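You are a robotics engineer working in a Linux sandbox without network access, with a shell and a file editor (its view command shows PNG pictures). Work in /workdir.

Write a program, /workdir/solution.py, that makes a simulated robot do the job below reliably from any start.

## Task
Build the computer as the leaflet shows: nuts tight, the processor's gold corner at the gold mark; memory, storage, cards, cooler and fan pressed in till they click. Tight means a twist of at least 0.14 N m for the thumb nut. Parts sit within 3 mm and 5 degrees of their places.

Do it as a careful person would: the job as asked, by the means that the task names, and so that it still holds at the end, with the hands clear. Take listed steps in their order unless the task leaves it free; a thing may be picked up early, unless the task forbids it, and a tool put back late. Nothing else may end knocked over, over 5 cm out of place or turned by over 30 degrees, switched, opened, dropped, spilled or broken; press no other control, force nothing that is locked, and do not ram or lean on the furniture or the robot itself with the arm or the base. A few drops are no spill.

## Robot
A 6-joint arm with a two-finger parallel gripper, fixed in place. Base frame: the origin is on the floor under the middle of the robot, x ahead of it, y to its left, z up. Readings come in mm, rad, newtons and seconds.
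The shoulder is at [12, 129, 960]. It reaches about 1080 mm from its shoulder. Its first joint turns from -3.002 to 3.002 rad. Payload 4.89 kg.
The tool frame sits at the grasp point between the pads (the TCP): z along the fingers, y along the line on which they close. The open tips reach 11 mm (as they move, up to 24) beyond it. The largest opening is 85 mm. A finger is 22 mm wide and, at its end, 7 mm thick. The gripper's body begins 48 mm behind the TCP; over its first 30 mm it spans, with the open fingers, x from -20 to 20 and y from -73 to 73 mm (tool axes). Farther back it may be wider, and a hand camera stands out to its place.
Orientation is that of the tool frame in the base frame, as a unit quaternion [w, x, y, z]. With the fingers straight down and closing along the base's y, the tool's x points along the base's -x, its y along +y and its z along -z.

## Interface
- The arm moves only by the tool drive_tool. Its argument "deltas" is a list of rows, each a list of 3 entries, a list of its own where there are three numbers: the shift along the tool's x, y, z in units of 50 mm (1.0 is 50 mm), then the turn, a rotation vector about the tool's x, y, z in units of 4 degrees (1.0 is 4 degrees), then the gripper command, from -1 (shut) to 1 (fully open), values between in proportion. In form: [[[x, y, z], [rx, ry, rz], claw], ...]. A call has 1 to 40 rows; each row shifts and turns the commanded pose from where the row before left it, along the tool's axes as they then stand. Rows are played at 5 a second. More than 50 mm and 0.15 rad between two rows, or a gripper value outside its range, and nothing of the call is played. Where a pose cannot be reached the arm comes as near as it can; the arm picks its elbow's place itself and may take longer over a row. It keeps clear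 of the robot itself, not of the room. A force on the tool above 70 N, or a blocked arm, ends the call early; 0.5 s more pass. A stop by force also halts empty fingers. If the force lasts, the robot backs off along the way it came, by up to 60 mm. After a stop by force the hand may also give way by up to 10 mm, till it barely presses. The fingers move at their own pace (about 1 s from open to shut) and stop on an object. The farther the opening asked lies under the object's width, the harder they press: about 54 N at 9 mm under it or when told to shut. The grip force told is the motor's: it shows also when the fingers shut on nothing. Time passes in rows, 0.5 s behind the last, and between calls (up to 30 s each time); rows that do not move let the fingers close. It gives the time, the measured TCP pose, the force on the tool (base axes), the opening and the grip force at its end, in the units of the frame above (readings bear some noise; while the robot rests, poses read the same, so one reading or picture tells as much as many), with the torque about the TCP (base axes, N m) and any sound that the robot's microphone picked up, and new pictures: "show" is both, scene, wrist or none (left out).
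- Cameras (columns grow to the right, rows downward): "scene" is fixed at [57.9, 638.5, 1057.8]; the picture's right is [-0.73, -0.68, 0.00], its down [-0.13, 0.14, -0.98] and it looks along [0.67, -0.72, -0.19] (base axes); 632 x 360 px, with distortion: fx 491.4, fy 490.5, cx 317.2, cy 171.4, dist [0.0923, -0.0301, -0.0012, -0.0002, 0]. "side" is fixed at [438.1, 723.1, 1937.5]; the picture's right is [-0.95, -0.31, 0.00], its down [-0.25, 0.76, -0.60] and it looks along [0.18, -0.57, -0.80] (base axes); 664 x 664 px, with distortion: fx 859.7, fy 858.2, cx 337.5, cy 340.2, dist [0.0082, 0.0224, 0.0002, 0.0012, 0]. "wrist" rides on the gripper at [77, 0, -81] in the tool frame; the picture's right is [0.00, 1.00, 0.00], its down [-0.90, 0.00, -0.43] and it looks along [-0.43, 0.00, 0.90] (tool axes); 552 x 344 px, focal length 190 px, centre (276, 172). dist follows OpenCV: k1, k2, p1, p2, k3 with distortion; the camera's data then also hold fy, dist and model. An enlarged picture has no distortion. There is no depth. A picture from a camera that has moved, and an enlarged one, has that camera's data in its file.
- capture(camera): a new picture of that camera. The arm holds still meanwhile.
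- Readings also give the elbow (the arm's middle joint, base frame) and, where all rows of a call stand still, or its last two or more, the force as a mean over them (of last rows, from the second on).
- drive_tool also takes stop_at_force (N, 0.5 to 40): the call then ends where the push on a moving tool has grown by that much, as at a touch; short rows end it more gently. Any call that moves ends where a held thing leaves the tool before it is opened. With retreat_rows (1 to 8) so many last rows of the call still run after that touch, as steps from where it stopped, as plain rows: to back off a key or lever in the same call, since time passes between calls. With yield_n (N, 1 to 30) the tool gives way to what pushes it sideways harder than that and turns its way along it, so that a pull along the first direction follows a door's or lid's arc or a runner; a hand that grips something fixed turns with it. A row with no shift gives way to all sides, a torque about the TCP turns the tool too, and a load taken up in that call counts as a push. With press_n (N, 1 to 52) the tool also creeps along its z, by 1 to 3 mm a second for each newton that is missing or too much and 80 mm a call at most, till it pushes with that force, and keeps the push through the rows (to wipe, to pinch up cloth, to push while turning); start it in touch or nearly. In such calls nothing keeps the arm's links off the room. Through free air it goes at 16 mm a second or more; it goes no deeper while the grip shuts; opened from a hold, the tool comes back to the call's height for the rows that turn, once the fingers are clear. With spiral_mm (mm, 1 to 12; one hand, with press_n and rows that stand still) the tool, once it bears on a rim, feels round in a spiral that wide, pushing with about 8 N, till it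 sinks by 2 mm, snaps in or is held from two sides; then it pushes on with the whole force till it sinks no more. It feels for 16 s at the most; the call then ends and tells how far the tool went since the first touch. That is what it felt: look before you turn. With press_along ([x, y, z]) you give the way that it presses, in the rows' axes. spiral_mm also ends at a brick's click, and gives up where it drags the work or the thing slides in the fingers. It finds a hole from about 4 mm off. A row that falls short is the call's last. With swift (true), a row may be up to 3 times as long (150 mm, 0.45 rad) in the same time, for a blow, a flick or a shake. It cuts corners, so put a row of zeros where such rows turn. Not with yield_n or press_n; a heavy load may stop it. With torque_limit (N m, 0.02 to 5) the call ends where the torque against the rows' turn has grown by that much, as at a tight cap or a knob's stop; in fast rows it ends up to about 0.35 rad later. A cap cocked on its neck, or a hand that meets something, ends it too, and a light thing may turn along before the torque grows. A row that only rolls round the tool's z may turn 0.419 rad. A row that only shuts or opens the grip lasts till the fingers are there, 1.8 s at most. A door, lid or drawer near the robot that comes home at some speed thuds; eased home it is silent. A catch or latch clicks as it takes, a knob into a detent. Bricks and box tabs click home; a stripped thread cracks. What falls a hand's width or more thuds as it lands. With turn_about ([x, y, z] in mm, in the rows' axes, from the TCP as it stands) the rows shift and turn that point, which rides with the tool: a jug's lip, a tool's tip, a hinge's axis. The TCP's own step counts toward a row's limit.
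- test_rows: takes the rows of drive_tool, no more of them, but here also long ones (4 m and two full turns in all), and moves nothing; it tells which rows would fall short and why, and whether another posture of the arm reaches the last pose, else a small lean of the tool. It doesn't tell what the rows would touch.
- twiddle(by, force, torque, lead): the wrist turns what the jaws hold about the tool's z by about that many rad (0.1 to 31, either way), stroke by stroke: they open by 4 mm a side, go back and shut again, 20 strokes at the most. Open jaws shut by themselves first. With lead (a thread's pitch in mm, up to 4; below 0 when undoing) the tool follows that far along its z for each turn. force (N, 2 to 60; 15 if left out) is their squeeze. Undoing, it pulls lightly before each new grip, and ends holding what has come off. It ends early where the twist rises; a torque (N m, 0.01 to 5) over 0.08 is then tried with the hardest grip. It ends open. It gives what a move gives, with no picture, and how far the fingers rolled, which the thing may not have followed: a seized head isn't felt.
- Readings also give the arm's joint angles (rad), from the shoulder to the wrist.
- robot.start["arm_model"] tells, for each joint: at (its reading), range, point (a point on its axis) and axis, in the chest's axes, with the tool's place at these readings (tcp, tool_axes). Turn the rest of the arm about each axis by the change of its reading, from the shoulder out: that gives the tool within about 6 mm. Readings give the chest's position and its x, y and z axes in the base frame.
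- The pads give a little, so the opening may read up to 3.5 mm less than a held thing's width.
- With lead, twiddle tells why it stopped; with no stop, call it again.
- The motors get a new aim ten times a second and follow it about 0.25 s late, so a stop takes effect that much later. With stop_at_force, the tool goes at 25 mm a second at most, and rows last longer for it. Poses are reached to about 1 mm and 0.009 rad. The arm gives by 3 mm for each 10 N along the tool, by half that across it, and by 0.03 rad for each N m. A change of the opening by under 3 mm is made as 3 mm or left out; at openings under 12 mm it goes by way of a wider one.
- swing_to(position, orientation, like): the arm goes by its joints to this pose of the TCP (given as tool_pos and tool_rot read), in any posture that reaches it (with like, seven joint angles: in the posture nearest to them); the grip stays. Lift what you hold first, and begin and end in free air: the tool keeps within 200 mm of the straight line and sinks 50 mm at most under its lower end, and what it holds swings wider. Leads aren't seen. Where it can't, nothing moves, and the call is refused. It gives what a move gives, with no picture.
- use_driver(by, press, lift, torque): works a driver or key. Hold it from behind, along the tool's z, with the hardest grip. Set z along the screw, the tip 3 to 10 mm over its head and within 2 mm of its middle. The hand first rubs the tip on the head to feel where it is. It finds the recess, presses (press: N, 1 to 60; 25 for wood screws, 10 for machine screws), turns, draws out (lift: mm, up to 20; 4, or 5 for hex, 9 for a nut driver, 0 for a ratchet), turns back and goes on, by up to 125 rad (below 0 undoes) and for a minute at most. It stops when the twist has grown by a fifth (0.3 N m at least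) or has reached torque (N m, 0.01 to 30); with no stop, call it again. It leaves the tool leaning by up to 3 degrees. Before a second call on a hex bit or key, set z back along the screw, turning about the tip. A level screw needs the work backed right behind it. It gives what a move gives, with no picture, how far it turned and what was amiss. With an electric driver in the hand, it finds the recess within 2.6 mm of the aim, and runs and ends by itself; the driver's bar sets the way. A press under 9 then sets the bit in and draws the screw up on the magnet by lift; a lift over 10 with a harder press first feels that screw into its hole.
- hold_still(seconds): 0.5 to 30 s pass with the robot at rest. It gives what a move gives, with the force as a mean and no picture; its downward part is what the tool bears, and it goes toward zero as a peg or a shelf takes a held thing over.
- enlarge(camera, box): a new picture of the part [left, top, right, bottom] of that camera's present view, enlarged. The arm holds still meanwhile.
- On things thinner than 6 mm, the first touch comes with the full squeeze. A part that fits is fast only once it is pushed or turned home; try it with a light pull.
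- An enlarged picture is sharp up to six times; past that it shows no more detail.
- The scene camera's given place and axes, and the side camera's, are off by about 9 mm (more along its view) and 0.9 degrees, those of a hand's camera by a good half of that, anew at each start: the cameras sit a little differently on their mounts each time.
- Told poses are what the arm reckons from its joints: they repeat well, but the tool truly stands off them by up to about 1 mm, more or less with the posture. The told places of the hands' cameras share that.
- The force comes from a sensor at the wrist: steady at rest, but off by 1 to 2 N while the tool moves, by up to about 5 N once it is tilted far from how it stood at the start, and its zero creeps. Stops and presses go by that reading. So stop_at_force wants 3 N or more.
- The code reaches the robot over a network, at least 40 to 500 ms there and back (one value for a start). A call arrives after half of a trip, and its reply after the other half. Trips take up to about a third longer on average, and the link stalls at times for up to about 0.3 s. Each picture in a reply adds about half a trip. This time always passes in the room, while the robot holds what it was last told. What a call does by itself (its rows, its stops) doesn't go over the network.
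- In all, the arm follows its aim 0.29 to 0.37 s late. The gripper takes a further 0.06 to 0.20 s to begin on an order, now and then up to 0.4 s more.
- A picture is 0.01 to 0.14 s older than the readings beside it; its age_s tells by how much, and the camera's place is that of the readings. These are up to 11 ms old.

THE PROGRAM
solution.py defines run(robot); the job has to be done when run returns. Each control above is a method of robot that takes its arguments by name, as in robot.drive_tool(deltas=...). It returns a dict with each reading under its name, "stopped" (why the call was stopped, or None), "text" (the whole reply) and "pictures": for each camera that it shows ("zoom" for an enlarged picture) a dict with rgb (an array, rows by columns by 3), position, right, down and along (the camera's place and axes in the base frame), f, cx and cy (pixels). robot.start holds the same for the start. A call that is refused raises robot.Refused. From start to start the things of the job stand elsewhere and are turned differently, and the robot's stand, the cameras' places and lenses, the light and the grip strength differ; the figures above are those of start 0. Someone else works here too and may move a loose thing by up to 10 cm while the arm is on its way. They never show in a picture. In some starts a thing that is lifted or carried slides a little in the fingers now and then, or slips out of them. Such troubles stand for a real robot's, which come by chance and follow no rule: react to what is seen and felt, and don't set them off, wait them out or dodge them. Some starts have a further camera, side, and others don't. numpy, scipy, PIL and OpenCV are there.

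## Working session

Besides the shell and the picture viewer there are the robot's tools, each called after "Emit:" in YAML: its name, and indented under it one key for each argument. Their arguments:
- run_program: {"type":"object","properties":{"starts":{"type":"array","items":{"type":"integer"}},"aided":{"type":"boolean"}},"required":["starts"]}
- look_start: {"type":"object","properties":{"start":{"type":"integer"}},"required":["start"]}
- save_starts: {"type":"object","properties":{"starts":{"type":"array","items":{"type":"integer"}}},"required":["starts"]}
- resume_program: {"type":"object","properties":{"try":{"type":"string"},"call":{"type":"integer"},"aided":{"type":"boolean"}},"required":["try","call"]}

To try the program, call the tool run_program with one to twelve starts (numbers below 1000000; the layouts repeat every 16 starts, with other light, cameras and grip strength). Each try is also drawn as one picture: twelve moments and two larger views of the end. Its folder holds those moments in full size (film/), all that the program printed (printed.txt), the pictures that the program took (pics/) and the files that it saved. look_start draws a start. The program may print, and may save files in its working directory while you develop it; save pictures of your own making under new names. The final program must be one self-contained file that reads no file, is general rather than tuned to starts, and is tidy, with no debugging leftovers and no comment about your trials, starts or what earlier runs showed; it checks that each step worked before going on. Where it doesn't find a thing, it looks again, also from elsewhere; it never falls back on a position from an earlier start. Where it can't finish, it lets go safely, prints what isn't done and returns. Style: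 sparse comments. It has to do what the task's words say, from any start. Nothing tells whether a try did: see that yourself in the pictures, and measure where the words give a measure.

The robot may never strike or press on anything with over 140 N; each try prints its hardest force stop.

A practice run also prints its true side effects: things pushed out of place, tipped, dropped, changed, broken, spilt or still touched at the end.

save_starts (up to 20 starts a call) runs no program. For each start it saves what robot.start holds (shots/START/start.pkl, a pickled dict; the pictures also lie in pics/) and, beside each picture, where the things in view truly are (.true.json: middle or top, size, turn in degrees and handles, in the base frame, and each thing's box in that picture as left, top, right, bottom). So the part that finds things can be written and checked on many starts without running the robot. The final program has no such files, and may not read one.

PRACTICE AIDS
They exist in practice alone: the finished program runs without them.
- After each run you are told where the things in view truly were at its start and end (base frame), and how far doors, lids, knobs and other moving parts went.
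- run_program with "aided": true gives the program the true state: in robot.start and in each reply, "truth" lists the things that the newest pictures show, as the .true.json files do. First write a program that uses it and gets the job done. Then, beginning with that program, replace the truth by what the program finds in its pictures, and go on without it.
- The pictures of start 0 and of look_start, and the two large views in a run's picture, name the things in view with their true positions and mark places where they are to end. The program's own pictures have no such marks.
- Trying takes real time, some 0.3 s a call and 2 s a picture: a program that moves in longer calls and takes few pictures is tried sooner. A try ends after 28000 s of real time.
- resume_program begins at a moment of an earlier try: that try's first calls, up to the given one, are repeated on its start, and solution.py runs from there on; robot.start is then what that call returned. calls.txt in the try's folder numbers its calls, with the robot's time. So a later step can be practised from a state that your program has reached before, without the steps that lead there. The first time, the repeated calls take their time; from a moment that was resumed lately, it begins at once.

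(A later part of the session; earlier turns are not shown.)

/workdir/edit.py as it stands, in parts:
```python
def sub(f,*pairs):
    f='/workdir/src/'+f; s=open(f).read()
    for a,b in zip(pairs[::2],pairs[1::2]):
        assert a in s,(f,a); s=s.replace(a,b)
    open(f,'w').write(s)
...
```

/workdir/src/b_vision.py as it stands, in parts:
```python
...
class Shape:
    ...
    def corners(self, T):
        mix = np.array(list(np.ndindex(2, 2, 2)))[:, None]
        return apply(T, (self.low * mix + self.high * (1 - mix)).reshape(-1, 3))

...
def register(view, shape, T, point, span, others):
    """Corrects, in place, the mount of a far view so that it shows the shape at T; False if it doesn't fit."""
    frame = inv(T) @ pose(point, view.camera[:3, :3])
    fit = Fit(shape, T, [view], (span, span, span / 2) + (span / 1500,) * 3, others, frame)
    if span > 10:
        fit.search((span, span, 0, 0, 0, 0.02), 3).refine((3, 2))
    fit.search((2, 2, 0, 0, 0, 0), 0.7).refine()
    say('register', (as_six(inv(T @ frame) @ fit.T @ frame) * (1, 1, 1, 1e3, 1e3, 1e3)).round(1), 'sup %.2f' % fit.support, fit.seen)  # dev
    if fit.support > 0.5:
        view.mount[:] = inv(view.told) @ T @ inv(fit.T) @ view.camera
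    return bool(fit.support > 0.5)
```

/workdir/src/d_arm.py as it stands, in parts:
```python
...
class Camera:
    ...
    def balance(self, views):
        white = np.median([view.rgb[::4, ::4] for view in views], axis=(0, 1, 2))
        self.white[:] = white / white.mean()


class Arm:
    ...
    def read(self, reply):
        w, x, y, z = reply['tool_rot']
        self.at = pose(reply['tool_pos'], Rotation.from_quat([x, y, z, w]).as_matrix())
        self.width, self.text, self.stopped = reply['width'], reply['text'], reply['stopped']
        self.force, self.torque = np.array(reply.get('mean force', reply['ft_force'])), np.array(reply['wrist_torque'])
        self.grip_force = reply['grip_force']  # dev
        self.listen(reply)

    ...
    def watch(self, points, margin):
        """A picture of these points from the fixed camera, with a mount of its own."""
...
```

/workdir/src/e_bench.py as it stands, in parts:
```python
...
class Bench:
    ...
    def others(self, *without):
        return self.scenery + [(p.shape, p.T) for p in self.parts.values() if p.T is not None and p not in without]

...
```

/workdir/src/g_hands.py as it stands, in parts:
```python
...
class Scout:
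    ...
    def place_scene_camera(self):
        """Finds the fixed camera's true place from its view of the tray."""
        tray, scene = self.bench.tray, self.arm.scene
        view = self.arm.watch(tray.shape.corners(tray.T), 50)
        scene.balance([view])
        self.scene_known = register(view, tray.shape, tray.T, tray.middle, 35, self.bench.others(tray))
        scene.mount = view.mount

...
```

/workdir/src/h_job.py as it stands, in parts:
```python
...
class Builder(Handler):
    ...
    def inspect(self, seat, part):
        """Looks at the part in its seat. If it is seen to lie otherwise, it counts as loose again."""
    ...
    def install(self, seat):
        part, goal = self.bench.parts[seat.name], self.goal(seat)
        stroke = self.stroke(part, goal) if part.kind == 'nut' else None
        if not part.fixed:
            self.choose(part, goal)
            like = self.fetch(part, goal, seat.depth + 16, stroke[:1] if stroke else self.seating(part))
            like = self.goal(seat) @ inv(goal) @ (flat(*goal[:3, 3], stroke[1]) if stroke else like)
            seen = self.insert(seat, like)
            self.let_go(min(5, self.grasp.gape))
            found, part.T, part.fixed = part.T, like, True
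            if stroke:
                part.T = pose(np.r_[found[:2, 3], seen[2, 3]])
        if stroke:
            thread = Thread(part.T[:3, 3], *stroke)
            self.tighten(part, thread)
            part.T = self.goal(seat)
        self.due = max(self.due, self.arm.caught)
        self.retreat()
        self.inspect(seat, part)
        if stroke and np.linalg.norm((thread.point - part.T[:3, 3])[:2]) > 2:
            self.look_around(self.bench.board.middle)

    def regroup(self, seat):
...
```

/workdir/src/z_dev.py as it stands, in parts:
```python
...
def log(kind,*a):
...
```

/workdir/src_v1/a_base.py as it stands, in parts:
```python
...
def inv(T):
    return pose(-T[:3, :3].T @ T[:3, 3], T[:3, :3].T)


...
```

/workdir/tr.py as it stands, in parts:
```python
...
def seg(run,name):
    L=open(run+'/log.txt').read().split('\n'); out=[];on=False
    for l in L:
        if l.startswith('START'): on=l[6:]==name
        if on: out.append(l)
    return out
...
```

```bash
cd /workdir; python3 - <<'E'
from edit import sub
sub('g_hands.py','''        """Finds the fixed camera's true place from its view of the tray."""
        tray, scene = self.bench.tray, self.arm.scene
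        view = self.arm.watch(tray.shape.corners(tray.T), 50)
        scene.balance([view])
        self.scene_known = register(view, tray.shape, tray.T, tray.middle, 35, self.bench.others(tray))
''','''        """Finds the fixed camera's true place from its view of the work."""
        bench, scene = self.bench, self.arm.scene
        work = bench.board if bench.board.fixed else bench.tray
        view = self.arm.watch(work.shape.corners(work.T), 50)
        scene.balance([view])
        self.scene_known |= register(view, work.shape, work.T, work.middle, 35, bench.others(work))
''')
sub('b_vision.py','''    if fit.support > 0.5:
        view.mount[:] = inv(view.told) @ T @ inv(fit.T) @ view.camera
    return bool(fit.support > 0.5)''','''    fits = bool(fit.support > 0.6 and fit.seen > 40)
    if fits:
        view.mount[:] = inv(view.told) @ T @ inv(fit.T) @ view.camera
    return fits''')
sub('h_job.py','''        self.inspect(seat, part)
        if stroke''','''        self.inspect(seat, part)
        if part is self.bench.board or not self.scene_known:
            self.place_scene_camera()
        if stroke''')
E
cat > ms.py <<'E'
import sys,glob,re
# per start: time per seat and mishaps
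for run in sorted(glob.glob('runs/%s_start*'%sys.argv[1]),key=lambda r:int(r.split('start')[1])):
    L=open(run+'/log.txt').read().split('\n'); t=0; cur='survey'; t0=0; out=[]; ev=[]
    def flush():
        if ev or len(sys.argv)>2: out.append('%s(%ds)%s'%(cur.replace('memory stick','mem').replace(' card','').replace(' module',''),t-t0,': '+'; '.join(ev) if ev else ''))
    for l in L:
        m=re.match(r'  #\d+ ([\d.]+)',l)
        if m: t=float(m.group(1))
        if l.startswith('START'): flush(); cur=l[6:]; t0=t; ev=[]
        if l.startswith('MISHAP'):
            e=re.sub(r'.*\(.(.*).\)',r'\1',l)[:26]
            if ev and ev[-1].rstrip('+')==e: ev[-1]+='+'
            else: ev.append(e)
        if l.startswith('FAILED'): ev.append('FAILED')
    flush()
    print(run.split('_')[1],'t=%d'%t,' | '.join(out))
E
python3 ms.py 022
```

```text
start32 t=3155 mem 1(1231s): it would not go in+++; found no way to grip it+; FAILED | mem 2(350s): it would not go in; found no way to grip it++++; FAILED | cooler(70s): the arm was stopped on its+++++; FAILED | fan(5s): found no way to grip it; the arm was stopped on its++++; FAILED | network(446s): the arm was stopped on its; it would not go in; found no way to grip it+++; FAILED
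start34 t=3481 spacer 4(85s): it slipped from the finger | processor(946s): it slipped from the finger; the arm was stopped on its; it could not be gripped+; it slipped from the finger+; FAILED | mem 1(363s): it would not go in; found no way to grip it++++; FAILED | mem 2(367s): it would not go in; found no way to grip it++++; FAILED | graphics(165s): it slipped from the finger; found no way to grip it++++; FAILED | drive(343s): the arm was stopped on its+++; found no way to grip it+; FAILED
start36 t=3760 mem 1(690s): it could not be gripped+++++; FAILED | network(292s): the arm was stopped on its; it would not go in; found no way to grip it+++; FAILED | graphics(501s): it would not go in; found no way to grip it++++; FAILED | drive(349s): it would not go in; found no way to grip it++++; FAILED | power supply(895s): the arm was stopped on its; it would not go in++++; FAILED
start37 t=3464 mem 1(1008s): it would not go in++; found no way to grip it++; FAILED | mem 2(535s): it would not go in+; found no way to grip it+; a move was refused: row 2 +; FAILED | cooler(221s): it would not go in | fan(599s): it would not go in+; it was not found+++; FAILED | network(148s): found no way to grip it+++++; FAILED
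start38 t=4237 mem 1(363s): it would not go in; found no way to grip it++++; FAILED | mem 2(364s): it would not go in; found no way to grip it++++; FAILED | network(802s): it would not go in+; found no way to grip it+++; FAILED | graphics(625s): it slipped from the finger+; it could not be lifted | drive(772s): it could not be gripped+
start39 t=3758 storage(182s): it would not go in | mem 2(1918s): it would not go in++++ | network(633s): it would not go in+; found no way to grip it+++; FAILED
start41 t=2624 mem 1(343s): it would not go in; found no way to grip it++++; FAILED | network(736s): it would not go in+; found no way to grip it+++; FAILED | graphics(382s): it would not go in; found no way to grip it++++; FAILED
start42 t=2404 mem 1(347s): it would not go in; found no way to grip it++++; FAILED | network(742s): it would not go in+; found no way to grip it+++; FAILED | graphics(248s): it slipped from the finger; found no way to grip it++++; FAILED
start43 t=3784 mem 2(355s): it would not go in; found no way to grip it++++; FAILED | fan(746s): it would not go in++++; it slipped from the finger; FAILED | network(759s): it would not go in+; found no way to grip it+++; FAILED | graphics(912s): it would not go in; it was not found++++; FAILED | drive(130s): it slipped from the finger; found no way to grip it++++; FAILED
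start44 t=4143 storage(75s): found no way to grip it+++++; FAILED | mem 1(378s): it would not go in; found no way to grip it++++; FAILED | mem 2(385s): it would not go in; found no way to grip it++++; FAILED | fan(808s): it would not go in++++; found no way to grip it; FAILED | network(782s): it would not go in+; found no way to grip it+++; FAILED | graphics(811s): it would not go in; it was not found++++; FAILED
start45 t=2515 storage(874s): it would not go in+; it slipped from the finger; it could not be gripped; FAILED | processor(13s): FAILED | mem 2(123s): it slipped from the finger; found no way to grip it++++; FAILED | fan(22s): FAILED | network(342s): it would not go in; FAILED | graphics(95s): it could not be lifted; FAILED
start47 t=4002 mem 1(692s): it would not go in+; found no way to grip it+++; FAILED | mem 2(380s): it would not go in; found no way to grip it++++; FAILED | fan(823s): it would not go in+++++; FAILED | network(1097s): it would not go in++; found no way to grip it++; FAILED | power supply(23s): found no free way+++++; FAILED
```

```bash
cd /workdir; python3 tr.py 022 41 "memory stick 1" "memory stick" 200 | head -90
```

```text
START memory stick 1
PLAN memory stick 1 (([0, 0, 30], [0.0, 0.0, -1.0], 'y'), 0) 0.2 True
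 #408 895.6 n15 at [790.3 -514.7 882.6] e [0. 0.6 -0.1] [-1 1 -2] F [-0.2 -0.9 1. ] w 15.7 g 0 
 view 409 [789, -515, 761] y0 t2 z[743, 779] [829, -515, 761] y0 t2 z[743, 779]
confirm memory stick 1 [-1.24 -0.5 0.89 0. -0. -0. ] sup 0.99 q 0.94 375
 #410 899.2 n14 at [788.7 -516.2 818.8] e [-0.3 -0.4 0.2] [-1 1 -1] F [-0.1 -0.4 0.3] w 15.7 g 0 {'saf': 5} 
 view 411 [789, -515, 761] y0 t2 z[743, 779] [829, -515, 761] y0 t2 z[743, 779]
confirm memory stick 1 [-0.01 0.07 0.49 0. -0. 0. ] sup 0.98 q 0.80 290
 #412 901.5 n7 at [789.2 -516.8 789.9] e [0.2 -1.1 0.9] [-1 1 -2] F [-0.2 -0.2 0.3] w 15.7 g 0 {'saf': 5} 
 #413 903.2 n2 at [789.2 -516.8 790. ] e [0.2 -1.1 1. ] [-1 1 -2] F [-0.3 -0.2 0.6] w 5.9 g 68 
 #414 905.0 n6 at [789.4 -516.4 821.5] e [0.4 -0.7 0.5] [-1 1 -2] F [-0.7 -0.7 -0.4] w 5.9 g 68 
 #415 911.3 n27 at [850.8 -205.7 837.9] e [0.4 -0.3 0.3] [-1 3 0] F [0.1 -0.2 0.2] w 5.9 g 68 
 view 416 [849, -205, 809] y90 t0 z[791, 827] [829, -515, 761] y0 t2 z[743, 779]
 view 417 [849, -205, 809] y90 t0 z[791, 827] [829, -515, 761] y0 t2 z[743, 779]
register [0.6 -0.5 3.1 -7.7 2.1 4.8] sup 0.88 1423
held memory stick 1 [0.8 0.2 1.2 -13.2 -0.9 4. ] [0.8 0.2 1.3 -12.3 -0.9 4. ] sup 0.80 0.81 gain 0.00 [199, 432] 
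TRUE memory stick 1 vs nominal [1.7 0.8 2.5] vs hold [1. 0.4 1.2] tilt 0
 #418 913.7 n4 at [849.7 -206.4 825.6] e [-0. -0.7 0.3] [0 2 2] F [0. -0.5 -0.4] w 5.9 g 68 
 #419 915.0 n6 at [849.9 -205.1 820.6] e [0.2 0.6 11.9] [2 2 2] F [-0.7 1.3 0.9] w 5.9 g 68 {'saf': 5} stopped in row 4: touch
TOUCH memory stick 1 height 7.9
 #420 916.5 n4 at [849.5 -205.5 818.4] e [-0.2 0.3 -2.1] [4 -3 1] F [-4.1 3.1 9. ] w 5.9 g 68 {P13.6} 
 #421 917.6 n2 at [849.3 -205.4 818.2] e [0.4 -0.4 -0.2] [-4 -4 0] F [-3.9 2.1 11.1] w 5.9 g 68 {P13.6} 
SLIDE at 5.5
 #422 918.6 n2 at [849.2 -205.3 818.2] e [0.5 -0.3 0. ] [0 0 0] F [2.4 0.7 4.9] w 5.9 g 67 {P6.6} 
 #423 919.7 n2 at [849.3 -205.3 818.2] e [-0.7 0. 0. ] [0 4 0] F [-1.8 1.5 7.9] w 5.9 g 68 {P6.6} 
 #424 920.8 n2 at [849.3 -205.3 818.3] e [-0.8 0. 0.1] [2 -2 0] F [-1.1 1.1 5.5] w 5.9 g 68 {P6.6} 
 #425 921.8 n2 at [849.5 -205.4 818.3] e [-0.6 -0.1 0. ] [0 2 0] F [-6.3 1.2 6.9] w 5.9 g 67 {P6.6} 
 #426 922.9 n2 at [849.4 -205.3 818.4] e [0.7 0.1 0.1] [-2 0 0] F [-4.5 0.4 7. ] w 5.9 g 68 {P6.6} 
 #427 924.0 n2 at [849.4 -205.3 818.4] e [0.8 -0. -0. ] [0 0 0] F [-1.5 1. 5.7] w 5.9 g 68 {P6.6} 
 #428 925.0 n2 at [849.2 -205.3 818.5] e [0.6 -0. 0.1] [0 -4 0] F [2.6 0.9 5.2] w 5.9 g 68 {P6.6} 
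 #429 926.1 n2 at [849.2 -205.3 818.5] e [0.8 -0. -0. ] [0 0 0] F [2.8 0.5 6.5] w 5.9 g 68 {P6.6} 
 #430 927.2 n2 at [849.1 -205.4 818.6] e [0.7 -0.1 0.1] [2 -2 0] F [5.1 2. 6.5] w 5.9 g 68 {P6.6} 
 #431 928.3 n2 at [849. -204.8 818.8] e [0.7 0.6 0.2] [-2 -2 0] F [5.9 0.6 5.6] w 5.9 g 68 {P6.6} 
 #432 929.3 n2 at [849. -204.7 818.8] e [-0.8 0.1 0. ] [-2 0 0] F [6. 0.7 6.1] w 5.9 g 68 {P6.6} 
 #433 930.4 n2 at [849.3 -204.8 818.7] e [-0.5 -0.1 -0.1] [2 2 0] F [3.5 0.6 6.1] w 5.9 g 68 {P6.6} 
 #434 931.5 n2 at [849.3 -204.8 818.7] e [-0.8 0. 0. ] [0 0 0] F [2. 0.8 6.7] w 5.9 g 68 {P6.6} 
 #435 932.7 n3 at [849.4 -205.1 818.1] e [-0.1 -0.4 -0.6] [0 2 0] F [-3.8 1.6 12.2] w 5.9 g 69 {P13.6} 
SLIDE at 5.4
 #436 933.8 n2 at [849.3 -205.1 818.1] e [0.5 -0.3 0. ] [0 -2 0] F [2. 0.8 6.3] w 5.9 g 68 {P6.6} 
 #437 934.9 n2 at [849.3 -204.8 818.2] e [-0. -0.5 0.1] [-6 -2 0] F [1.4 -1.8 4.2] w 5.9 g 68 {P6.6} 
 #438 935.9 n2 at [849.3 -204.8 818.2] e [-0. -0.8 -0. ] [0 0 0] F [1.3 -1.8 6.3] w 5.9 g 68 {P6.6} 
 #439 937.0 n2 at [849.2 -204.5 818.3] e [-0.1 -0.5 0.1] [-4 2 0] F [0.7 -5.2 5.8] w 5.9 g 68 {P6.6} 
 #440 938.1 n2 at [849.2 -204.7 818.3] e [0. 0.6 0. ] [4 0 -2] F [1.3 -2.6 6.1] w 5.9 g 68 {P6.6} 
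 #441 939.1 n2 at [849.2 -204.8 818.3] e [0. 0.7 0. ] [2 0 0] F [-1.1 -0.6 8.4] w 5.9 g 68 {P6.6} 
 #442 940.2 n2 at [849.2 -204.9 818.4] e [0. 0.7 0.1] [4 0 2] F [2. 0.6 6.3] w 5.9 g 68 {P6.6} 
 #443 941.3 n2 at [849.2 -205.1 818.3] e [0. 0.6 -0.1] [2 0 0] F [0.1 2.4 6.9] w 5.9 g 68 {P6.6} 
 #444 942.4 n2 at [849.2 -205.3 818.3] e [0. 0.6 0. ] [2 2 0] F [2.5 3.4 6.7] w 5.9 g 68 {P6.6} 
 #445 943.4 n2 at [849.2 -205.5 818.3] e [0. 0.6 0. ] [4 -2 2] F [1. 5. 5.3] w 5.9 g 68 {P6.6} 
 #446 944.5 n2 at [849.2 -205.3 818.3] e [-0. -0.6 -0. ] [-4 0 -2] F [0.5 2.8 5.7] w 5.9 g 68 {P6.6} 
 #447 945.5 n2 at [849.2 -205.1 818.3] e [-0. -0.6 -0. ] [-4 0 0] F [2.3 1.1 6.6] w 5.9 g 68 {P6.6} 
 #448 946.6 n2 at [849.2 -205.1 818.4] e [-0. -0.8 0.1] [0 0 0] F [2.5 0.4 4.7] w 5.9 g 68 {P6.6} 
 #449 947.9 n3 at [849.2 -205. 818.1] e [-0.3 0. -0.3] [-2 0 0] F [-2.4 0.2 13.9] w 5.9 g 68 {P13.6} 
SLIDE at 5.4
 #450 949.2 n3 at [849.2 -205.1 818.1] e [0.2 -0.2 0. ] [2 0 0] F [2.4 0.6 6.8] w 5.9 g 68 {P6.6} 
 #451 950.2 n2 at [849.2 -205. 818.1] e [-0.8 0.1 0. ] [-2 2 0] F [-0.9 -0.5 7. ] w 5.9 g 68 {P6.6} 
 #452 951.3 n2 at [849.4 -205. 818.2] e [-0.6 0. 0.1] [2 0 -2] F [-4.7 0.3 8. ] w 5.9 g 69 {P6.6} 
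 #453 952.4 n2 at [849.4 -205. 818.3] e [-0.8 0. 0.1] [0 2 2] F [-4.3 0. 6.1] w 5.9 g 68 {P6.6} 
 #454 953.4 n2 at [849.4 -205. 818.3] e [0.8 -0. -0. ] [0 0 0] F [-4.1 -0.2 6. ] w 5.9 g 68 {P6.6} 
 #455 954.5 n2 at [849.3 -205. 818.4] e [0.7 -0. 0.1] [-2 0 0] F [0.4 -0.7 5.5] w 5.9 g 67 {P6.6} 
 #456 955.6 n2 at [849.3 -205. 818.4] e [0.8 -0. -0. ] [2 -2 -2] F [2.7 0.5 6.8] w 5.9 g 68 {P6.6} 
 #457 956.6 n2 at [849.1 -204.9 818.5] e [0.6 0.1 0.1] [-4 -2 2] F [4.3 -0.8 6.3] w 5.9 g 68 {P6.6} 
 #458 957.7 n2 at [849. -205. 818.7] e [0.7 -0.1 0.2] [2 -2 0] F [6.3 0.1 5.7] w 5.9 g 68 {P6.6} 
 #459 958.8 n2 at [849. -205. 818.7] e [0.8 -0. -0. ] [0 0 0] F [6.3 0.2 5.3] w 5.9 g 68 {P6.6} 
 #460 959.8 n2 at [849. -205. 818.7] e [-0.8 0. 0. ] [0 0 0] F [6.4 0.4 6.9] w 5.9 g 68 {P6.6} 
 #461 960.9 n2 at [849. -204.9 818.6] e [-0.8 0.1 -0.1] [-2 2 2] F [3.9 -0.8 7. ] w 5.9 g 68 {P6.6} 
 #462 962.0 n2 at [849.1 -205. 818.6] e [-0.7 -0.1 0. ] [4 0 -2] F [1.7 0.6 5.9] w 5.9 g 68 {P6.6} 
 #463 963.2 n3 at [849.2 -205. 818.1] e [-0. -0.1 -0.5] [0 2 0] F [1.3 1.3 11.4] w 5.9 g 68 {P13.6} 
 #464 964.5 n3 at [849.2 -204.9 818.8] e [-0.1 -0.1 0.7] [-2 -2 0] F [1. -1.3 2.8] w 5.9 g 68 {P1.0} 
RESULT memory stick 1 caught 0 height 6.1
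 #465 965.8 n3 at [848.5 -204.3 825.8] e [-0.7 0.6 -1.5] [0 2 0] F [-0.4 -0.8 -0.4] w 5.9 g 68 
 #466 966.8 n2 at [849.8 -206.2 837.7] e [-0.3 -0.7 -0.2] [5 1 -7] F [-0.7 -0.5 -0.8] w 5.9 g 68 
 view 467 [848, -206, 809] y90 t1 z[791, 827] [829, -515, 761] y0 t2 z[743, 779]
 view 468 [848, -206, 809] y90 t1 z[791, 827] [829, -515, 761] y0 t2 z[743, 779]
register [0.7 -0.6 3.1 -8. 2.1 5.1] sup 0.88 1422
held memory stick 1 [0.8 0.5 1.2 -19.9 0.1 3.4] [0.8 0.5 1.2 -20.1 0.1 3.4] sup 0.78 0.78 gain 0.00 [183, 433] 
TRUE memory stick 1 vs nominal [1.7 0.4 2.3] vs hold [0.9 -0.3 1.1] tilt 1
 #469 969.2 n4 at [849.3 -205.7 825.2] e [-0.5 0. 0. ] [0 -1 3] F [-0.1 -0.4 0.7] w 5.9 g 68 
 #470 970.7 n6 at [849.6 -204.7 819.7] e [-0.2 1. 11.1] [2 -1 3] F [-0.4 0. 1.7] w 5.9 g 68 {'saf': 5} stopped in row 4: touch
TOUCH memory stick 1 height 7.1
 #471 972.2 n4 at [849.3 -204.8 818.1] e [-0.4 0.9 -1.6] [2 -5 2] F [-2.6 1.6 10.2] w 5.9 g 68 {P14.7} 
 #472 973.2 n2 at [849.3 -204.8 817.9] e [0.3 -0.2 -0.2] [0 0 0] F [-4.2 1.5 15.6] w 5.9 g 68 {P14.7} 
SLIDE at 5.3
 #473 974.5 n3 at [849.3 -204.9 817.9] e [0.6 -0.4 0. ] [2 0 0] F [0.4 2.6 8.1] w 5.9 g 68 {P7.7} 
 #474 975.6 n2 at [849.3 -204.8 817.9] e [-0.8 0.1 0. ] [-2 0 0] F [-2.5 1.4 8.2] w 5.9 g 68 {P7.7} 
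 #475 976.6 n2 at [849.4 -204.8 818. ] e [-0.7 0. 0.1] [0 2 0] F [-2. 0.8 6.4] w 5.9 g 68 {P7.7} 
 #476 977.7 n2 at [849.6 -204.9 818.2] e [-0.6 -0.1 0.2] [0 2 0] F [-6.6 1.3 7.2] w 5.9 g 68 {P7.7} 
 #477 978.8 n2 at [849.5 -204.8 818.2] e [0.7 0.1 -0. ] [0 0 0] F [-1.6 0.6 7.1] w 5.9 g 68 {P7.7} 
 #478 979.9 n2 at [849.5 -204.8 818.2] e [0.8 -0. -0. ] [-2 0 0] F [-2. 0.5 8.8] w 5.9 g 68 {P7.7} 
 #479 980.9 n2 at [849.4 -204.9 818.2] e [0.7 -0.1 -0. ] [2 0 0] F [1.4 1.9 6.1] w 5.9 g 68 {P7.7} 
 #480 982.0 n2 at [849.4 -204.6 818.2] e [0.8 0.3 -0. ] [-4 0 0] F [2.2 0.6 7.4] w 5.9 g 68 {P7.7} Traceback (most recent call last):
  File "/workdir/tr.py", line 24, in <module>
    show(run,a[3],a[4] if len(a)>4 and a[4] else None,int(a[5]) if len(a)>5 else 170)
    ~~~~^^^^^^^^^^^^^^^^^^^^^^^^^^^^^^^^^^^^^^^^^^^^^^^^^^^^^^^^^^^^^^^^^^^^^^^^^^^^^
  File "/workdir/tr.py", line 21, in show
    print(l[:W])
    ~~~~~^^^^^^^
BrokenPipeError: [Errno 32] Broken pipe
```

```bash
cd /workdir; cat > ins.py <<'E'
import sys,glob,re
# every insertion attempt: true-vs-hold, touch height, slide heights, result
want=sys.argv[2].split(',')
for w in want:
  for run in sorted(glob.glob('runs/%s_start*'%sys.argv[1]),key=lambda r:int(r.split('start')[1])):
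    L=open(run+'/log.txt').read().split('\n'); cur=''; row=''; k=0; tr=''
    for l in L:
        if l.startswith('START'): cur=l[6:]; k=0; row=''; tr=''
        if not cur.startswith(w): continue
        if l.startswith('TRUE'): tr=re.sub(r' +',' ',l[l.index('vs nominal')+11:]).replace('vs hold','h')
        if l.startswith('held'): hd=re.sub(r' +',' ',l[l.index('['):l.index(']')+1])+(' SLID' if 'SLID' in l else '')
        if l.startswith('TOUCH'): row='%s %s T%s'%(hd,tr,l.split()[-1])
        if l.startswith('SLIDE'): row+=' s'+l.split()[-1]
        if l.startswith('REGRIP'): row+=' RG'
        if l.startswith('RESULT'):
            k+=1
            if k<=int(sys.argv[3]): print(run[-2:],cur[:4]+cur[-1],row,'=> c'+l.split()[-3],l.split()[-1])
E
python3 ins.py 022 memory,network,graphics 1
```

```text
32 memo1 [-0.1 0.7 -0.3 -2.5 -0.8 -0.6] [-0.3 0.7 -0.6] h [-0.2 -0.1 -0.3] tilt 0 T8.2 s5.7 s5.7 s5.5 => c0 6.7
32 memo2 [-0.8 0.7 -0.5 -7.2 -0.4 1.5] [-1.1 0.3 -0.8] h [-0.3 -0.5 -0.4] tilt 0 T7.7 s4.1 s3.8 s3.7 => c0 3.9
34 memo1 [ 1. -0. 1.1 -2.8 -3.5 -1.7] [ 1.4 -1. 2.2] h [ 0.4 -1.1 1. ] tilt 1 T7.8 s5.2 s5.1 s5.0 => c0 5.1
34 memo2 [ 1.5 0.4 1.5 -12.1 -7.9 -7.2] [ 0.3 -0.1 2.8] h [-1. -0.6 1.3] tilt 0 T12.8 s12.8 s11.9 s11.7 => c0 11.2
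36 memo2 [ -0.4 0.6 -0.3 -12.3 0.4 -0.2] [-0.4 0.4 0.6] h [-0. -0.3 0.9] tilt 0 T4.7 => c1 0.4
37 memo1 [ 0.8 -0.3 0.7 -0.6 3.3 0.9] [1.1 0.7 1.5] h [0.2 1. 0.8] tilt 1 T5.8 s4.8 s4.8 s4.7 => c0 5.1
37 memo2 [-0.6 -0.5 -0.5 2.9 -5. 2.6] [1.4 0.6 0.2] h [2. 1.1 0.7] tilt 0 T6.8 => c0 3.6
38 memo1 [ 0.3 -0.3 -0.4 -16.1 8.1 7.8] [ 1.9 -0.4 0.4] h [ 1.5 -0.3 0.8] tilt 0 T8.2 s6.2 s5.7 s5.6 => c0 6.3
38 memo2 [-0.5 -0.2 0.1 -2.7 2.1 2. ] [1.2 0.2 0.9] h [1.7 0.4 0.9] tilt 0 T7.3 s5.4 s5.4 s5.4 => c0 5.8
39 memo1 [ 1.3 -0.4 0.5 -6.6 0.6 3.5] [0.6 0.9 1.7] h [-0.7 1.2 1.2] tilt 0 T4.7 s3.5 s3.4 => c1 0.1
39 memo2 [ 0.2 0. -0.6 -4.9 -9.5 6.4] [-0.1 1.4 0.9] h [-0.2 1.4 1.5] tilt 0 T7.4 s6.0 s6.0 s5.8 => c0 7.0
41 memo1 [ 0.8 0.2 1.2 -13.2 -0.9 4. ] [1.7 0.8 2.5] h [1. 0.4 1.2] tilt 0 T7.9 s5.5 s5.4 s5.4 => c0 6.1
41 memo2 [ -1.6 0.5 0.4 -13.7 2.7 9.1] [-0.3 0.1 1.3] h [ 1.3 -0.6 0.9] tilt 1 T5.6 s5.4 s4.2 s3.7 => c0 3.6
42 memo1 [ 0.9 0.7 0.4 -15.3 0.1 2.3] [-0.8 0.2 0.2] h [-1.7 -0.6 -0.2] tilt 1 T6.9 s5.4 s5.7 s5.5 => c0 6.4
42 memo2 [ 0.9 0.5 0.8 -11.5 -7.8 0.5] [-0.6 0.3 0.3] h [-1.4 -0.4 -0.5] tilt 1 T4.3 => c1 0.5
43 memo1 [ 0.2 0.4 0.3 -13.4 -5.2 -3.5] [-0.4 0.3 2. ] h [-0.6 -0.2 1.7] tilt 1 T4.4 => c1 0.4
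43 memo2 [ 0.7 0.4 -1.3 29.5 -4.3 -0.8] [0.1 0.1 1. ] h [-0.6 0.1 2.3] tilt 1 T6.9 s5.7 s5.8 s5.8 => c0 6.6
44 memo1 [ 0.6 -0.5 -0.3 -16.7 0.6 4.2] [0.5 0.2 0.9] h [-0.1 0.5 1.2] tilt 1 T7.8 s5.9 s6.0 s5.9 => c0 6.4
44 memo2 [ 0.4 -0.5 -1.2 -7.2 2.7 4. ] [-0.1 -0. 0.2] h [-0.5 0.4 1.4] tilt 0 T7.3 s4.5 s4.5 s4.5 => c0 4.5
45 memo1 [ 0.4 -0.1 0.9 -16.7 5.2 1.7] [0.4 0.5 0.9] h [-0. 0.4 -0.1] tilt 0 T5.7 s3.8 s3.5 => c1 0.5
47 memo1 [ -0.2 0.8 -1.1 -16.2 3.3 0.3] [-1.2 0.3 -0. ] h [-1.1 -0.7 1.1] tilt 1 T8.3 s5.9 s6.0 s5.8 => c0 6.7
47 memo2 [ -0.1 0.8 -1.4 -13.2 2. 0.7] [-1. -0.2 -0.3] h [-0.9 -1.1 1.1] tilt 0 T8.7 s6.4 s6.4 s6.4 => c0 6.9
32 netwd [ 0.7 -0.2 -0.8 -7. -5.5 -1.8]  T6.8 s5.2 s5.3 s5.2 => c0 6.6
34 netwd [ -2.6 2. 5.5 -16.8 23. -28.8]  T5.0 s4.0 s3.9 s3.8 => c0 4.1
36 netwd [-0.1 -0.1 0.7 -3.8 3.6 9.6]  T-3.4 => c-2 -26.9
38 netwd [ -1.1 0.9 2.2 -1.6 -19.1 -0.7]  T7.4 s5.3 s5.4 s5.3 => c0 6.0
39 netwd [ 1.6 -0.6 -0.2 -12. 7.1 -9.1]  T6.1 s6.1 s5.0 s5.0 => c0 6.3
41 netwd [-1.1 -0.8 0.6 10.7 0.9 49.1]  T9.6 s7.7 s7.5 s7.8 => c0 8.0
42 netwd [ 1.7 -0.9 -0. -2.2 18.7 8.5]  T6.9 s6.9 s5.7 s5.9 => c0 7.5
43 netwd [ 2. -0.4 -0.3 -7.6 5.3 -0.4]  T6.7 s6.7 s6.5 s6.5 => c0 5.9
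44 netwd [-0.6 -0.3 0.9 2.7 -8. 4.4]  T6.7 s5.6 s5.5 s5.4 => c0 6.7
45 netwd [-0.5 -0.4 3.8 -5.4 0.7 4.6]  T7.4 s5.6 s5.5 s5.5 => c0 6.5
47 netwd [ 1.6 -0.6 -0.5 -3.9 10.2 -3.1]  T7.0 s7.0 s5.7 s6.0 => c0 7.1
32 grapd [ 1. 0.1 -1.5 -0.6 7.8 -3. ]  T8.6 s8.5 s8.4 s4.0 RG => c0 3.6
36 grapd [ 1.5 1. -0.1 -17. -35.9 -18.2]  T7.3 s7.3 s7.4 s7.3 => c0 7.4
37 grapd [ -1. -0.5 -0.4 -35.4 -7.3 0.5]  T5.6 => c1 -1.7
38 grapd [ 5.8 0.7 8.8 9.5 96.4 -22. ]  T10.4 s10.4 s9.4 s5.8 RG => c1 1.4
39 grapd [-0.9 -1.5 0.6 9.6 -1. 2.6]  T4.5 => c1 -0.1
41 grapd [ 1.7 1.3 2.6 4.5 6.2 -4.5]  T9.0 s8.7 s8.5 s8.2 => c0 8.3
43 grapd [ 1.5 -0.6 -1.7 -40.3 -3.6 4.3]  T12.2 s12.2 s12.4 s12.2 => c0 12.6
44 grapd [ -1.4 0.1 -0.1 -61.7 -0.6 -0.8]  T11.4 s11.4 s11.7 s11.4 => c0 11.4
47 grapd [ 0.1 -0.5 1.4 21.2 -1.4 -3.7]  T1.4 => c1 -1.2
```

```bash
cd /workdir; grep -h -A6 "^TOUCH memory" runs/020_start16/log.txt | cut -c1-170 | head -30; grep -h "^RESULT\|^TOUCH" runs/020_start*/log.txt | grep -i "memory\|card" | head -60 | paste - - | cut -c1-150
```

```text
RESULT memory stick 1 clicks 1 height 0.5	RESULT memory stick 2 clicks 0 height 1.8
RESULT memory stick 2 clicks 0 height -2.8	RESULT network card clicks 1 height -0.0
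RESULT graphics card clicks 1 height 0.6	RESULT memory stick 1 clicks 1 height 0.6
RESULT memory stick 2 clicks 1 height 0.6	RESULT network card clicks 0 height 7.9
RESULT network card clicks 1 height 1.4	RESULT graphics card clicks 1 height 0.1
RESULT memory stick 1 clicks 1 height -1.5	RESULT memory stick 2 clicks 0 height 5.8
RESULT memory stick 2 clicks 0 height 4.4	RESULT memory stick 2 clicks 0 height 1.2
RESULT network card clicks 1 height 5.4	RESULT graphics card clicks 0 height 0.0
RESULT memory stick 1 clicks 1 height 0.3	RESULT memory stick 2 clicks 1 height 0.0
RESULT network card clicks 1 height -0.5	RESULT graphics card clicks 1 height 0.1
RESULT memory stick 2 clicks 0 height 2.7	RESULT memory stick 2 clicks 0 height 1.9
RESULT memory stick 2 clicks 0 height 1.1	RESULT network card clicks 0 height 2.4
RESULT network card clicks 0 height 2.7	RESULT network card clicks 0 height -25.3
RESULT memory stick 2 clicks 1 height 0.5	RESULT network card clicks 1 height 0.4
RESULT graphics card clicks 1 height -0.7	RESULT memory stick 1 clicks 0 height 8.2
RESULT memory stick 1 clicks 1 height 5.1	RESULT memory stick 2 clicks 1 height -2.7
RESULT network card clicks 0 height -0.7	RESULT memory stick 1 clicks 0 height 6.7
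RESULT memory stick 1 clicks 0 height 2.6	RESULT memory stick 1 clicks 1 height -3.1
RESULT memory stick 2 clicks 1 height 0.5	RESULT network card clicks 1 height 0.5
RESULT graphics card clicks 1 height 0.8	RESULT memory stick 2 clicks 0 height 6.2
RESULT memory stick 2 clicks 0 height 4.1	RESULT memory stick 2 clicks 0 height 5.6
RESULT network card clicks 1 height 2.1	RESULT memory stick 1 clicks 1 height 0.4
RESULT network card clicks 1 height 0.2	RESULT graphics card clicks 1 height -1.3
RESULT memory stick 2 clicks 0 height 3.9	RESULT memory stick 2 clicks 1 height -2.2
RESULT network card clicks 1 height 6.0	RESULT graphics card clicks 0 height 2.1
RESULT graphics card clicks 0 height -0.8	RESULT memory stick 1 clicks 1 height 0.4
RESULT memory stick 2 clicks 1 height 0.4	RESULT network card clicks 0 height 6.9
RESULT network card clicks 1 height -0.3	RESULT graphics card clicks 1 height 0.7
```

```bash
cd /workdir; grep -n "def insert" -A48 src_v1/*job*.py | cut -d- -f3- | cut -c1-170; ls -d runs/020*
```

```text
36:    def insert(self, seat, goal):





4) @ inv(self.hold), step=4, rest=1, stop_at_force=5)








 clicks, 'height %.1f' % self.height(goal))  # dev




 self.height(goal)), step=8)




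40))

















3.3, -0.2)





runs/020_start16
runs/020_start17
runs/020_start18
runs/020_start19
runs/020_start20
runs/020_start21
runs/020_start22
runs/020_start24
runs/020_start25
runs/020_start28
runs/020_start29
runs/020_start30
```

```bash
cd /workdir; python3 - <<'E'
import glob,re
from tr import seg
for name in ('memory stick 1','memory stick 2','network card','graphics card'):
  for run in sorted(glob.glob('runs/020_start*'),key=lambda r:int(r.split('start')[1])):
    L=seg(run,name); out=[]
    for l in L:
        if l.startswith('PLAN'): out=[re.sub(r' +',' ',l[len(name)+6:])[:26]]
        m=re.match(r'  #\d+ ([\d.]+) n(\d+) at \[(.*?)\] e \[(.*?)\] \[.*?\] F \[(.*?)\]',l)
        if m:
            z=float(m.group(3).split()[2])
            if 'stop_at_force' in l and 'touch' in l: z0=z; out.append('touch')
            if 'spiral' in l: out.append('spiral dz %.1f %s'%(z-z0,l.split('}')[-1][:150]))
        if l.startswith('RESULT'): out.append(l[len(name)+7:]); break
    print(run[-2:],name[:3]+name[-1],' '.join(out).replace('the tool went since the first touch','went')[:230])
E
```

```text
16 mem1 (((0, 0, 30), 0, 0), 0) 0. touch spiral dz -6.6  went: [-0.1, -0.1, -5.7] | heard: snap | stopped in row 8: it sank and bears again, or is held from two sides; the com  clicks 1 height 0.5
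17 mem1 (((0, 0, 30), 0, 0), 0) 0. touch  clicks 1 height 0.6
18 mem1 (((0, 0, 30), 0, 15), 0) 1 touch  clicks 1 height -1.5
19 mem1 (((0, 0, 30), 0, 0), 0) 0. touch spiral dz -7.4  went: [0.6, -0.6, -6.9] | heard: snap | stopped in row 8: it sank and bears again, or is held from two sides; the comm  clicks 1 height 0.3
20 mem1 (((0, 0, 30), 0, 0), 0) 4. touch
21 mem1 None inf True 0
22 mem1 (((0, 0, 30), 0, 8), 0) 1. touch spiral dz -1.2  went: [-1.2, 0.6, -0.7]  clicks 0 height 8.2
24 mem1 (((-42, 0, 30), 0, 0), 0)  touch spiral dz -6.6  went: [-2.6, -0.4, -5.1] | stopped in row 8: it sank and bears again, or is held from two sides; the commanded pose is  clicks 0 height 6.7
25 mem1 (((0, 0, 30), 0, 0), 0) 0.
28 mem1 (((0, 0, 30), 0, 0), 0) 0. touch  clicks 1 height 0.4
29 mem1 (((0, 0, 30), 0, 0), 0) 0.
30 mem1 (((0, 0, 30), 0, 0), 0) 0. touch spiral dz -8.3  went: [0.5, 0.9, -5.5] | heard: snap | stopped in row 8: it sank and bears again, or is held from two sides; the comma  clicks 1 height 0.4
16 mem2 (((-42, 0, 30), 0, 0), 0)  touch  clicks 0 height 1.8
17 mem2 (((0, 0, 30), 0, 0), 0) 4. touch spiral dz -6.7  went: [0.1, -0.4, -6.0] | heard: snap | stopped in row 8: it sank and bears again, or is held from two sides; the comm  clicks 1 height 0.6
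18 mem2 (((-42, 0, 30), 0, 15), 0) touch spiral dz -5.8  went: [-5.8, -0.9, -5.1] | stopped in row 8: it sank and bears again, or is held from two sides; the commanded pose is  clicks 0 height 5.8
19 mem2 (((0, 0, 30), 0, 0), 0) 5. touch spiral dz -8.2  went: [0.0, -0.3, -6.5] | heard: snap | stopped in row 8: it sank and bears again, or is held from two sides; the comm  clicks 1 height 0.0
20 mem2 (((-42, 0, 30), 0, 0), 0)  touch  clicks 0 height 2.7
21 mem2 (((0, 0, 30), 0, 0), 0) 2. touch spiral dz -8.2  went: [0.5, 0.1, -5.4] | heard: snap | stopped in row 8: it sank and bears again, or is held from two sides; the comma  clicks 1 height 0.5
22 mem2 (((0, 0, 30), 0, 38), 0) 6 touch spiral dz -4.3  went: [0.6, 0.7, -4.1]  clicks 1 height -2.7
24 mem2 (((0, 0, 30), 0, 0), 0) 4. touch spiral dz -7.9  went: [-0.1, 0.4, -6.7] | heard: snap | stopped in row 8: it sank and bears again, or is held from two sides; the comm  clicks 1 height 0.5
25 mem2 (((-42, 0, 30), 0, 0), 0)  touch spiral dz -8.1  went: [-3.5, -0.5, -7.4] | stopped in row 8: it sank and bears again, or is held from two sides; the commanded pose is  clicks 0 height 6.2
28 mem2 (((0, 0, 30), 0, 0), 0) 5.
29 mem2 (((0, 0, 30), 0, 15), 0) 2 touch  clicks 0 height 3.9
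30 mem2 (((0, 0, 30), 0, 0), 0) 4. touch spiral dz -8.2  went: [0.1, 0.4, -7.3] | heard: snap | stopped in row 8: it sank and bears again, or is held from two sides; the comma  clicks 1 height 0.4
16 netd (((0, -1.5, 50), 0, 0), 0) touch  clicks 1 height -0.0
17 netd (((0, -1.5, 50), 0, 0), 0) touch spiral dz -1.2  went: [-0.5, 1.6, -0.9]  clicks 0 height 7.9
18 netd (((0, -1.5, 50), 0, 45), 0 touch spiral dz -8.2  went: [-3.1, 2.9, -7.4] | heard: snap | stopped in row 8: it sank and bears again, or is held from two sides; the comm  clicks 1 height 5.4
19 netd (((0, -1.5, 50), 0, 0), 0) touch spiral dz -7.8  went: [2.1, 0.9, -6.8] | heard: snap | stopped in row 8: it sank and bears again, or is held from two sides; the comma  clicks 1 height -0.5
20 netd (((0, -1.5, 50), 0, 8), 0) touch  clicks 0 height 2.4
21 netd (((0, -1.5, 50), 0, 0), 0) touch spiral dz -7.4  went: [0.2, -4.2, -6.7] | heard: snap | stopped in row 8: it sank and bears again, or is held from two sides; the comm  clicks 1 height 0.4
22 netd (((0, -1.5, 50), 0, 38), 6  clicks 0 height -0.7
24 netd (((0, -1.5, 50), 0, 0), 0) touch spiral dz -0.5  went: [-0.8, 2.0, -0.4]  clicks 1 height 0.5
25 netd (((0, -1.5, 50), 0, 15), 0 touch spiral dz -7.6  went: [-3.0, 5.9, -7.6] | heard: snap | stopped in row 8: it sank and bears again, or is held from two sides; the comm  clicks 1 height 2.1
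28 netd (((0, -1.5, 50), 0, 0), 0) touch spiral dz -8.1  went: [-3.3, -3.5, -6.6] | heard: snap | stopped in row 8: it sank and bears again, or is held from two sides; the com  clicks 1 height 0.2
29 netd (((0, -1.5, 50), 0, 30), 0 touch spiral dz -7.4  went: [-0.7, 2.3, -7.2] | heard: snap | stopped in row 8: it sank and bears again, or is held from two sides; the comm  clicks 1 height 6.0
30 netd (((0, -1.5, 50), 0, 0), 0) touch spiral dz -6.4  went: [-2.3, -4.6, -6.3] | stopped in row 8: it sank and bears again, or is held from two sides; the commanded pose is  clicks 0 height 6.9
16 grad (((5, -7.3, 59), 0, 30), 0 touch  clicks 1 height 0.6
17 grad (((5, -7.3, 59), 0, 30), 0 touch  clicks 1 height 0.1
18 grad (((-36, -7.3, 59), 0, 52), touch  clicks 0 height 0.0
19 grad (((5, -7.3, 59), 0, 22), 0 touch  clicks 1 height 0.1
20 grad (((5, -7.3, 59), 0, 52), 4
21 grad (((5, -7.3, 59), 0, 0), 0) touch  clicks 1 height -0.7
22 grad None inf True 0
24 grad (((-25, -7.3, 59), 0, 8),  touch  clicks 1 height 0.8
25 grad (((-25, -7.3, 59), 0, 45),
28 grad (((5, -7.3, 59), 0, 0), 0) touch  clicks 1 height -1.3
29 grad (((-36, -7.3, 59), 0, 52), touch spiral dz -8.0  went: [1.2, 4.1, -8.1] | stopped in row 8: it sank and bears again, or is held from two sides; the commanded pose is n  clicks 0 height 2.1
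30 grad (((5, -7.3, 59), 0, 30), 0 touch  clicks 1 height 0.7
```

```bash
cd /workdir; sed -n 10,62p src_v1/*job*.py | cut -c1-170; python3 tr.py 020 19 "memory stick 2" "" 220 | tail -12;  python3 tr.py 020 28 "network card" "" 220 | tail -12; python3 tr.py 020 30 "network card" "" 220 | tail -32
```

```text
    """Puts the parts in their seats."""

    def goal(self, seat):
        return self.bench.parts[seat.base].T @ seat.T

    def height(self, goal):
        """How far the held part is above its goal."""
        say('   off', as_six(pose(-goal[:3, 3]) @ self.arm.at @ self.hold @ pose(rotation=goal[:3, :3].T)) * (1, 1, 1, 1e3, 1e3, 1e3))  # dev
        return (self.arm.at @ self.hold)[2, 3] - goal[2, 3]

    def fetch(self, part, goal, rise, choices):
        """Takes the part, by way of a stop on the desk if need be; returns which of its like poses to aim for."""
        bench = self.bench
        for _ in range(6):
            if part.T is None:
                self.review(self.scan())
            if part.T is None:
                raise Failed('it was not found')
            start, end, direct = Planner(part, choices, bench.obstacles(part)).plan(goal, rise, bench.free_places(part))
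            if self.take(part, start):
                checkpoint(self, 'taken ' + part.name)  # dev
                if direct:
                    return end.T
                self.set_down(end.T)
        raise Failed('it could not be gripped')

    def insert(self, seat, goal):
        """Lowers the held part into its guides, feeling for them if it meets their rim, and presses it home."""
        arm = self.arm
        for _ in range(3):
            goal = self.line_up(seat, goal)
            idle, clicks = arm.force[2], arm.clicks
            arm.line(raised(goal, -4) @ inv(self.hold), step=4, rest=1, stop_at_force=5)
            checkpoint(self, 'touched ' + seat.name)  # dev
            if self.height(goal) > seat.inside or (seat.depth < 3 and arm.clicks == clicks):
                arm.push(idle + (CLICK_FORCE if seat.clicks else 10), 8, spiral_mm=3)
            if seat.clicks and self.height(goal) < seat.inside:
                for _ in range(3):
                    if arm.clicks == clicks:
                        arm.push(idle + CLICK_FORCE, 4)
            arm.ease(idle)
            say('RESULT', seat.name, 'clicks', arm.clicks - clicks, 'height %.1f' % self.height(goal))  # dev
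            if arm.clicks > clicks if seat.clicks else self.height(goal) < seat.inside:
                return goal
            if seat.clicks and self.height(goal) < 1.5:  # dev
                return goal  # dev
            arm.move(raised(arm.aim, seat.depth + 6 - self.height(goal)), step=8)
        raise Failed('it would not go in')

    def back_off(self):
        self.let_go()
        self.arm.move(self.arm.aim @ shift(z=-40))

 #206 422.1 n2 at [797.2 -229.6 823.4] e [0.3 0.1 -0.7] [2 1 -3] F [-0.7 -0.2 -0.4] w 5.9 g 48 
 #207 423.3 n5 at [796.7 -230.2 820.7] e [-0.2 -0.5 12.2] [2 1 -3] F [-2.1 0.1 0. ] w 5.9 g 48 {'saf': 5} stopped in row 3: touch
 off [-0.21 -0.38 8.25 1.93 1.05 -2.92]
 #208 430.1 n8 at [796.6 -230.4 812.5] e [-0.3 -0.7 -8.3] [9 -13 -2] F [-2.5 0.3 11.1] w 5.9 g 49 {P51.6, S3} went: [0.0, -0.3, -6.5] | heard: snap | stopped in row 8: it sank and bears again, or is held from two sides; 
 off [0.32 -0.22 0.05 9.92 -12.95 -2.99]
 #209 431.4 n3 at [796.6 -230.4 812.5] e [0. 0. 0.] [2 0 0] F [-5.1 0.5 1. ] w 5.9 g 48 {P1.0} 
 off [0.32 -0.13 0.05 11.92 -12.95 -2.99]
RESULT memory stick 2 clicks 1 height 0.0
 #210 433.1 n2 at [796.5 -230.3 812.5] e [-0.1 0.1 0. ] [-2 0 0] F [-0.6 0.1 0.2] w 12.0 g 0 
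 #211 434.2 n2 at [797.1 -231. 853.4] e [1.1 0.3 0.9] [-2 0 0] F [-0.6 -0.6 0.2] w 12.0 g 0 
 view 212
INSPECT memory stick 2 [-0.8 -1.2 1.8 -9.8 13.5 0.3] sup 0.98 q 0.83 372
 #284 589.4 n2 at [465. -346.2 844.5] e [0.5 -0.1 1.2] [6 -3 -3] F [1.2 1.1 0.6] w 4.8 g 57 
 #285 590.7 n5 at [464.7 -345.9 839.8] e [0.2 0.2 12.1] [8 -4 -3] F [1.7 1.4 1.2] w 4.8 g 57 {'saf': 5} stopped in row 3: touch
 off [0.43 0.71 8.1 8.16 -3.97 -2.56]
 #286 602.0 n8 at [461.4 -349.4 831.7] e [-3.2 -3.3 -8. ] [46 -39 24] F [0.9 2.3 11. ] w 4.8 g 56 {P52.0, S3} went: [-3.3, -3.5, -6.6] | heard: snap | stopped in row 8: it sank and bears again, or is held from two sides;
 off [-0.62 -0.22 0.16 47.09 -39.52 23.56]
 #287 603.4 n3 at [461.4 -349.4 831.7] e [0. 0. 0.] [0 0 -2] F [-0.2 2. 2. ] w 4.8 g 57 {P1.6} 
 off [-0.61 -0.22 0.16 47.09 -39.55 21.73]
RESULT network card clicks 1 height 0.2
 #288 604.7 n2 at [461.5 -349.4 831.7] e [0.1 0. 0. ] [0 0 0] F [1.3 0.6 0.9] w 10.7 g 0 
 #289 605.9 n2 at [460.4 -350.7 871.9] e [0.2 -0.1 0.2] [-1 -3 0] F [1.9 0.1 0. ] w 10.7 g 0 
 view 290
INSPECT network card [-0.5 -0.8 0.8 -17.3 -0.5 22.4] sup 0.88 q 0.36 380
 off [-0.18 0.85 12.79 4.29 -2.17 5.53]
 #331 693.7 n8 at [722.1 -22.8 829. ] e [-2.5 -4.5 -5.6] [72 -30 16] F [-0.4 0.9 10.3] w 4.8 g 64 {P52.0, S3} went: [-2.3, -4.6, -6.3] | stopped in row 8: it sank and bears again, or is held from two sides; the commanded
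 off [-0.96 -0.05 6.86 72.34 -30.33 16.53]
 #332 695.3 n4 at [722.4 -22.7 828.9] e [0.3 0.1 -0.1] [0 -3 0] F [-6.9 2.7 32.3] w 4.8 g 65 {P52.0} 
 #333 696.9 n4 at [722.6 -22.7 828.9] e [0.2 0. 0. ] [0 0 0] F [-11. 4.4 50.9] w 4.8 g 65 {P52.0} 
 #334 698.4 n4 at [723. -22.6 829. ] e [0.4 0.1 0.1] [0 3 0] F [-11.4 4.5 52. ] w 4.8 g 65 {P52.0} 
 #335 701.2 n10 at [722.7 -22.7 829.1] e [-0.3 -0.1 0.1] [0 0 0] F [-1.8 1. 10.8] w 4.8 g 65 {P4.9} 
 #336 702.6 n3 at [722.6 -22.7 829. ] e [-0.1 0. -0.1] [-1 -1 -2] F [-0.4 0.6 4.4] w 4.8 g 64 {P4.9} 
 off [-0.37 -0.04 6.86 70.87 -31.71 15.08]
RESULT network card clicks 0 height 6.9
 off [-0.37 -0.04 6.86 70.87 -31.71 15.08]
 off [-0.37 -0.04 6.86 70.87 -31.71 15.08]
 #337 703.8 n2 at [722.4 -22.6 830.3] e [-0.2 0.1 -6.4] [1 1 2] F [1. -0.9 -13.4] w 4.8 g 65 
 #338 705.1 n2 at [724.9 -19. 861.1] e [0.2 -0.4 4.9] [1 -2 -2] F [0.7 0.3 -0.9] w 4.8 g 65 
 view 339
held network card [0. 0.4 -0.4 10.3 6.4 10.7] [2.1 0.7 -5.6 9.4 -17.3 5.6] sup 0.89 0.89 gain -0.14 389 
 #340 707.5 n5 at [725.3 -16.5 844.6] e [-0.2 0.2 1.8] [-1 2 -4] F [0.5 0.4 0. ] w 4.8 g 64 {'saf': 5} 
 view 341
held network card [-0.2 1.2 -0.5 7.7 9.1 -5.2] [1.7 1. -5.1 13.7 -9.1 3.4] sup 0.80 0.91 gain -0.38 671 
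 #342 709.4 n2 at [725.6 -16.6 841.5] e [0.5 0.1 1.5] [2 -1 4] F [0.4 0.4 -0.4] w 4.8 g 64 
 #343 710.9 n6 at [724.8 -16.9 835.3] e [-0.3 -0.2 10.9] [5 8 4] F [-3.1 0.7 1.4] w 4.8 g 65 {'saf': 5} stopped in row 4: touch
 off [-0.84 0.05 6.87 4.62 7.87 4.21]
 off [-0.84 0.05 6.87 4.62 7.87 4.21]
 #344 712.5 n4 at [725. -16.6 828. ] e [-0.2 0. -7.2] [3 4 3] F [-7.6 1.5 24.2] w 4.8 g 65 {P51.6} heard: snap
 #345 714.5 n6 at [725.1 -16.4 828.1] e [0.1 0.2 0.1] [0 6 -1] F [-4.2 1.3 6.6] w 4.8 g 64 {P1.0} 
 #346 715.9 n3 at [725.1 -16.4 828.1] e [0. 0. 0.] [0 0 -3] F [-3.6 1. 1. ] w 4.8 g 64 {P1.0} 
 off [-0.63 0.46 -0.33 3.21 9.28 -0.04]
RESULT network card clicks 1 height -0.3
 #347 717.7 n2 at [725.1 -16.4 828.1] e [0. 0. 0.] [-1 1 3] F [0.2 0.5 -0.1] w 10.9 g 0 
 #348 718.9 n2 at [725.3 -16.4 868. ] e [-0.1 -0.2 -0.1] [-3 -11 3] F [0.5 0.1 -0.6] w 10.9 g 0 
 view 349
INSPECT network card [-1.9 -1.6 5.1 -6.2 -9.3 -5.1] sup 0.95 q 0.30 521
```

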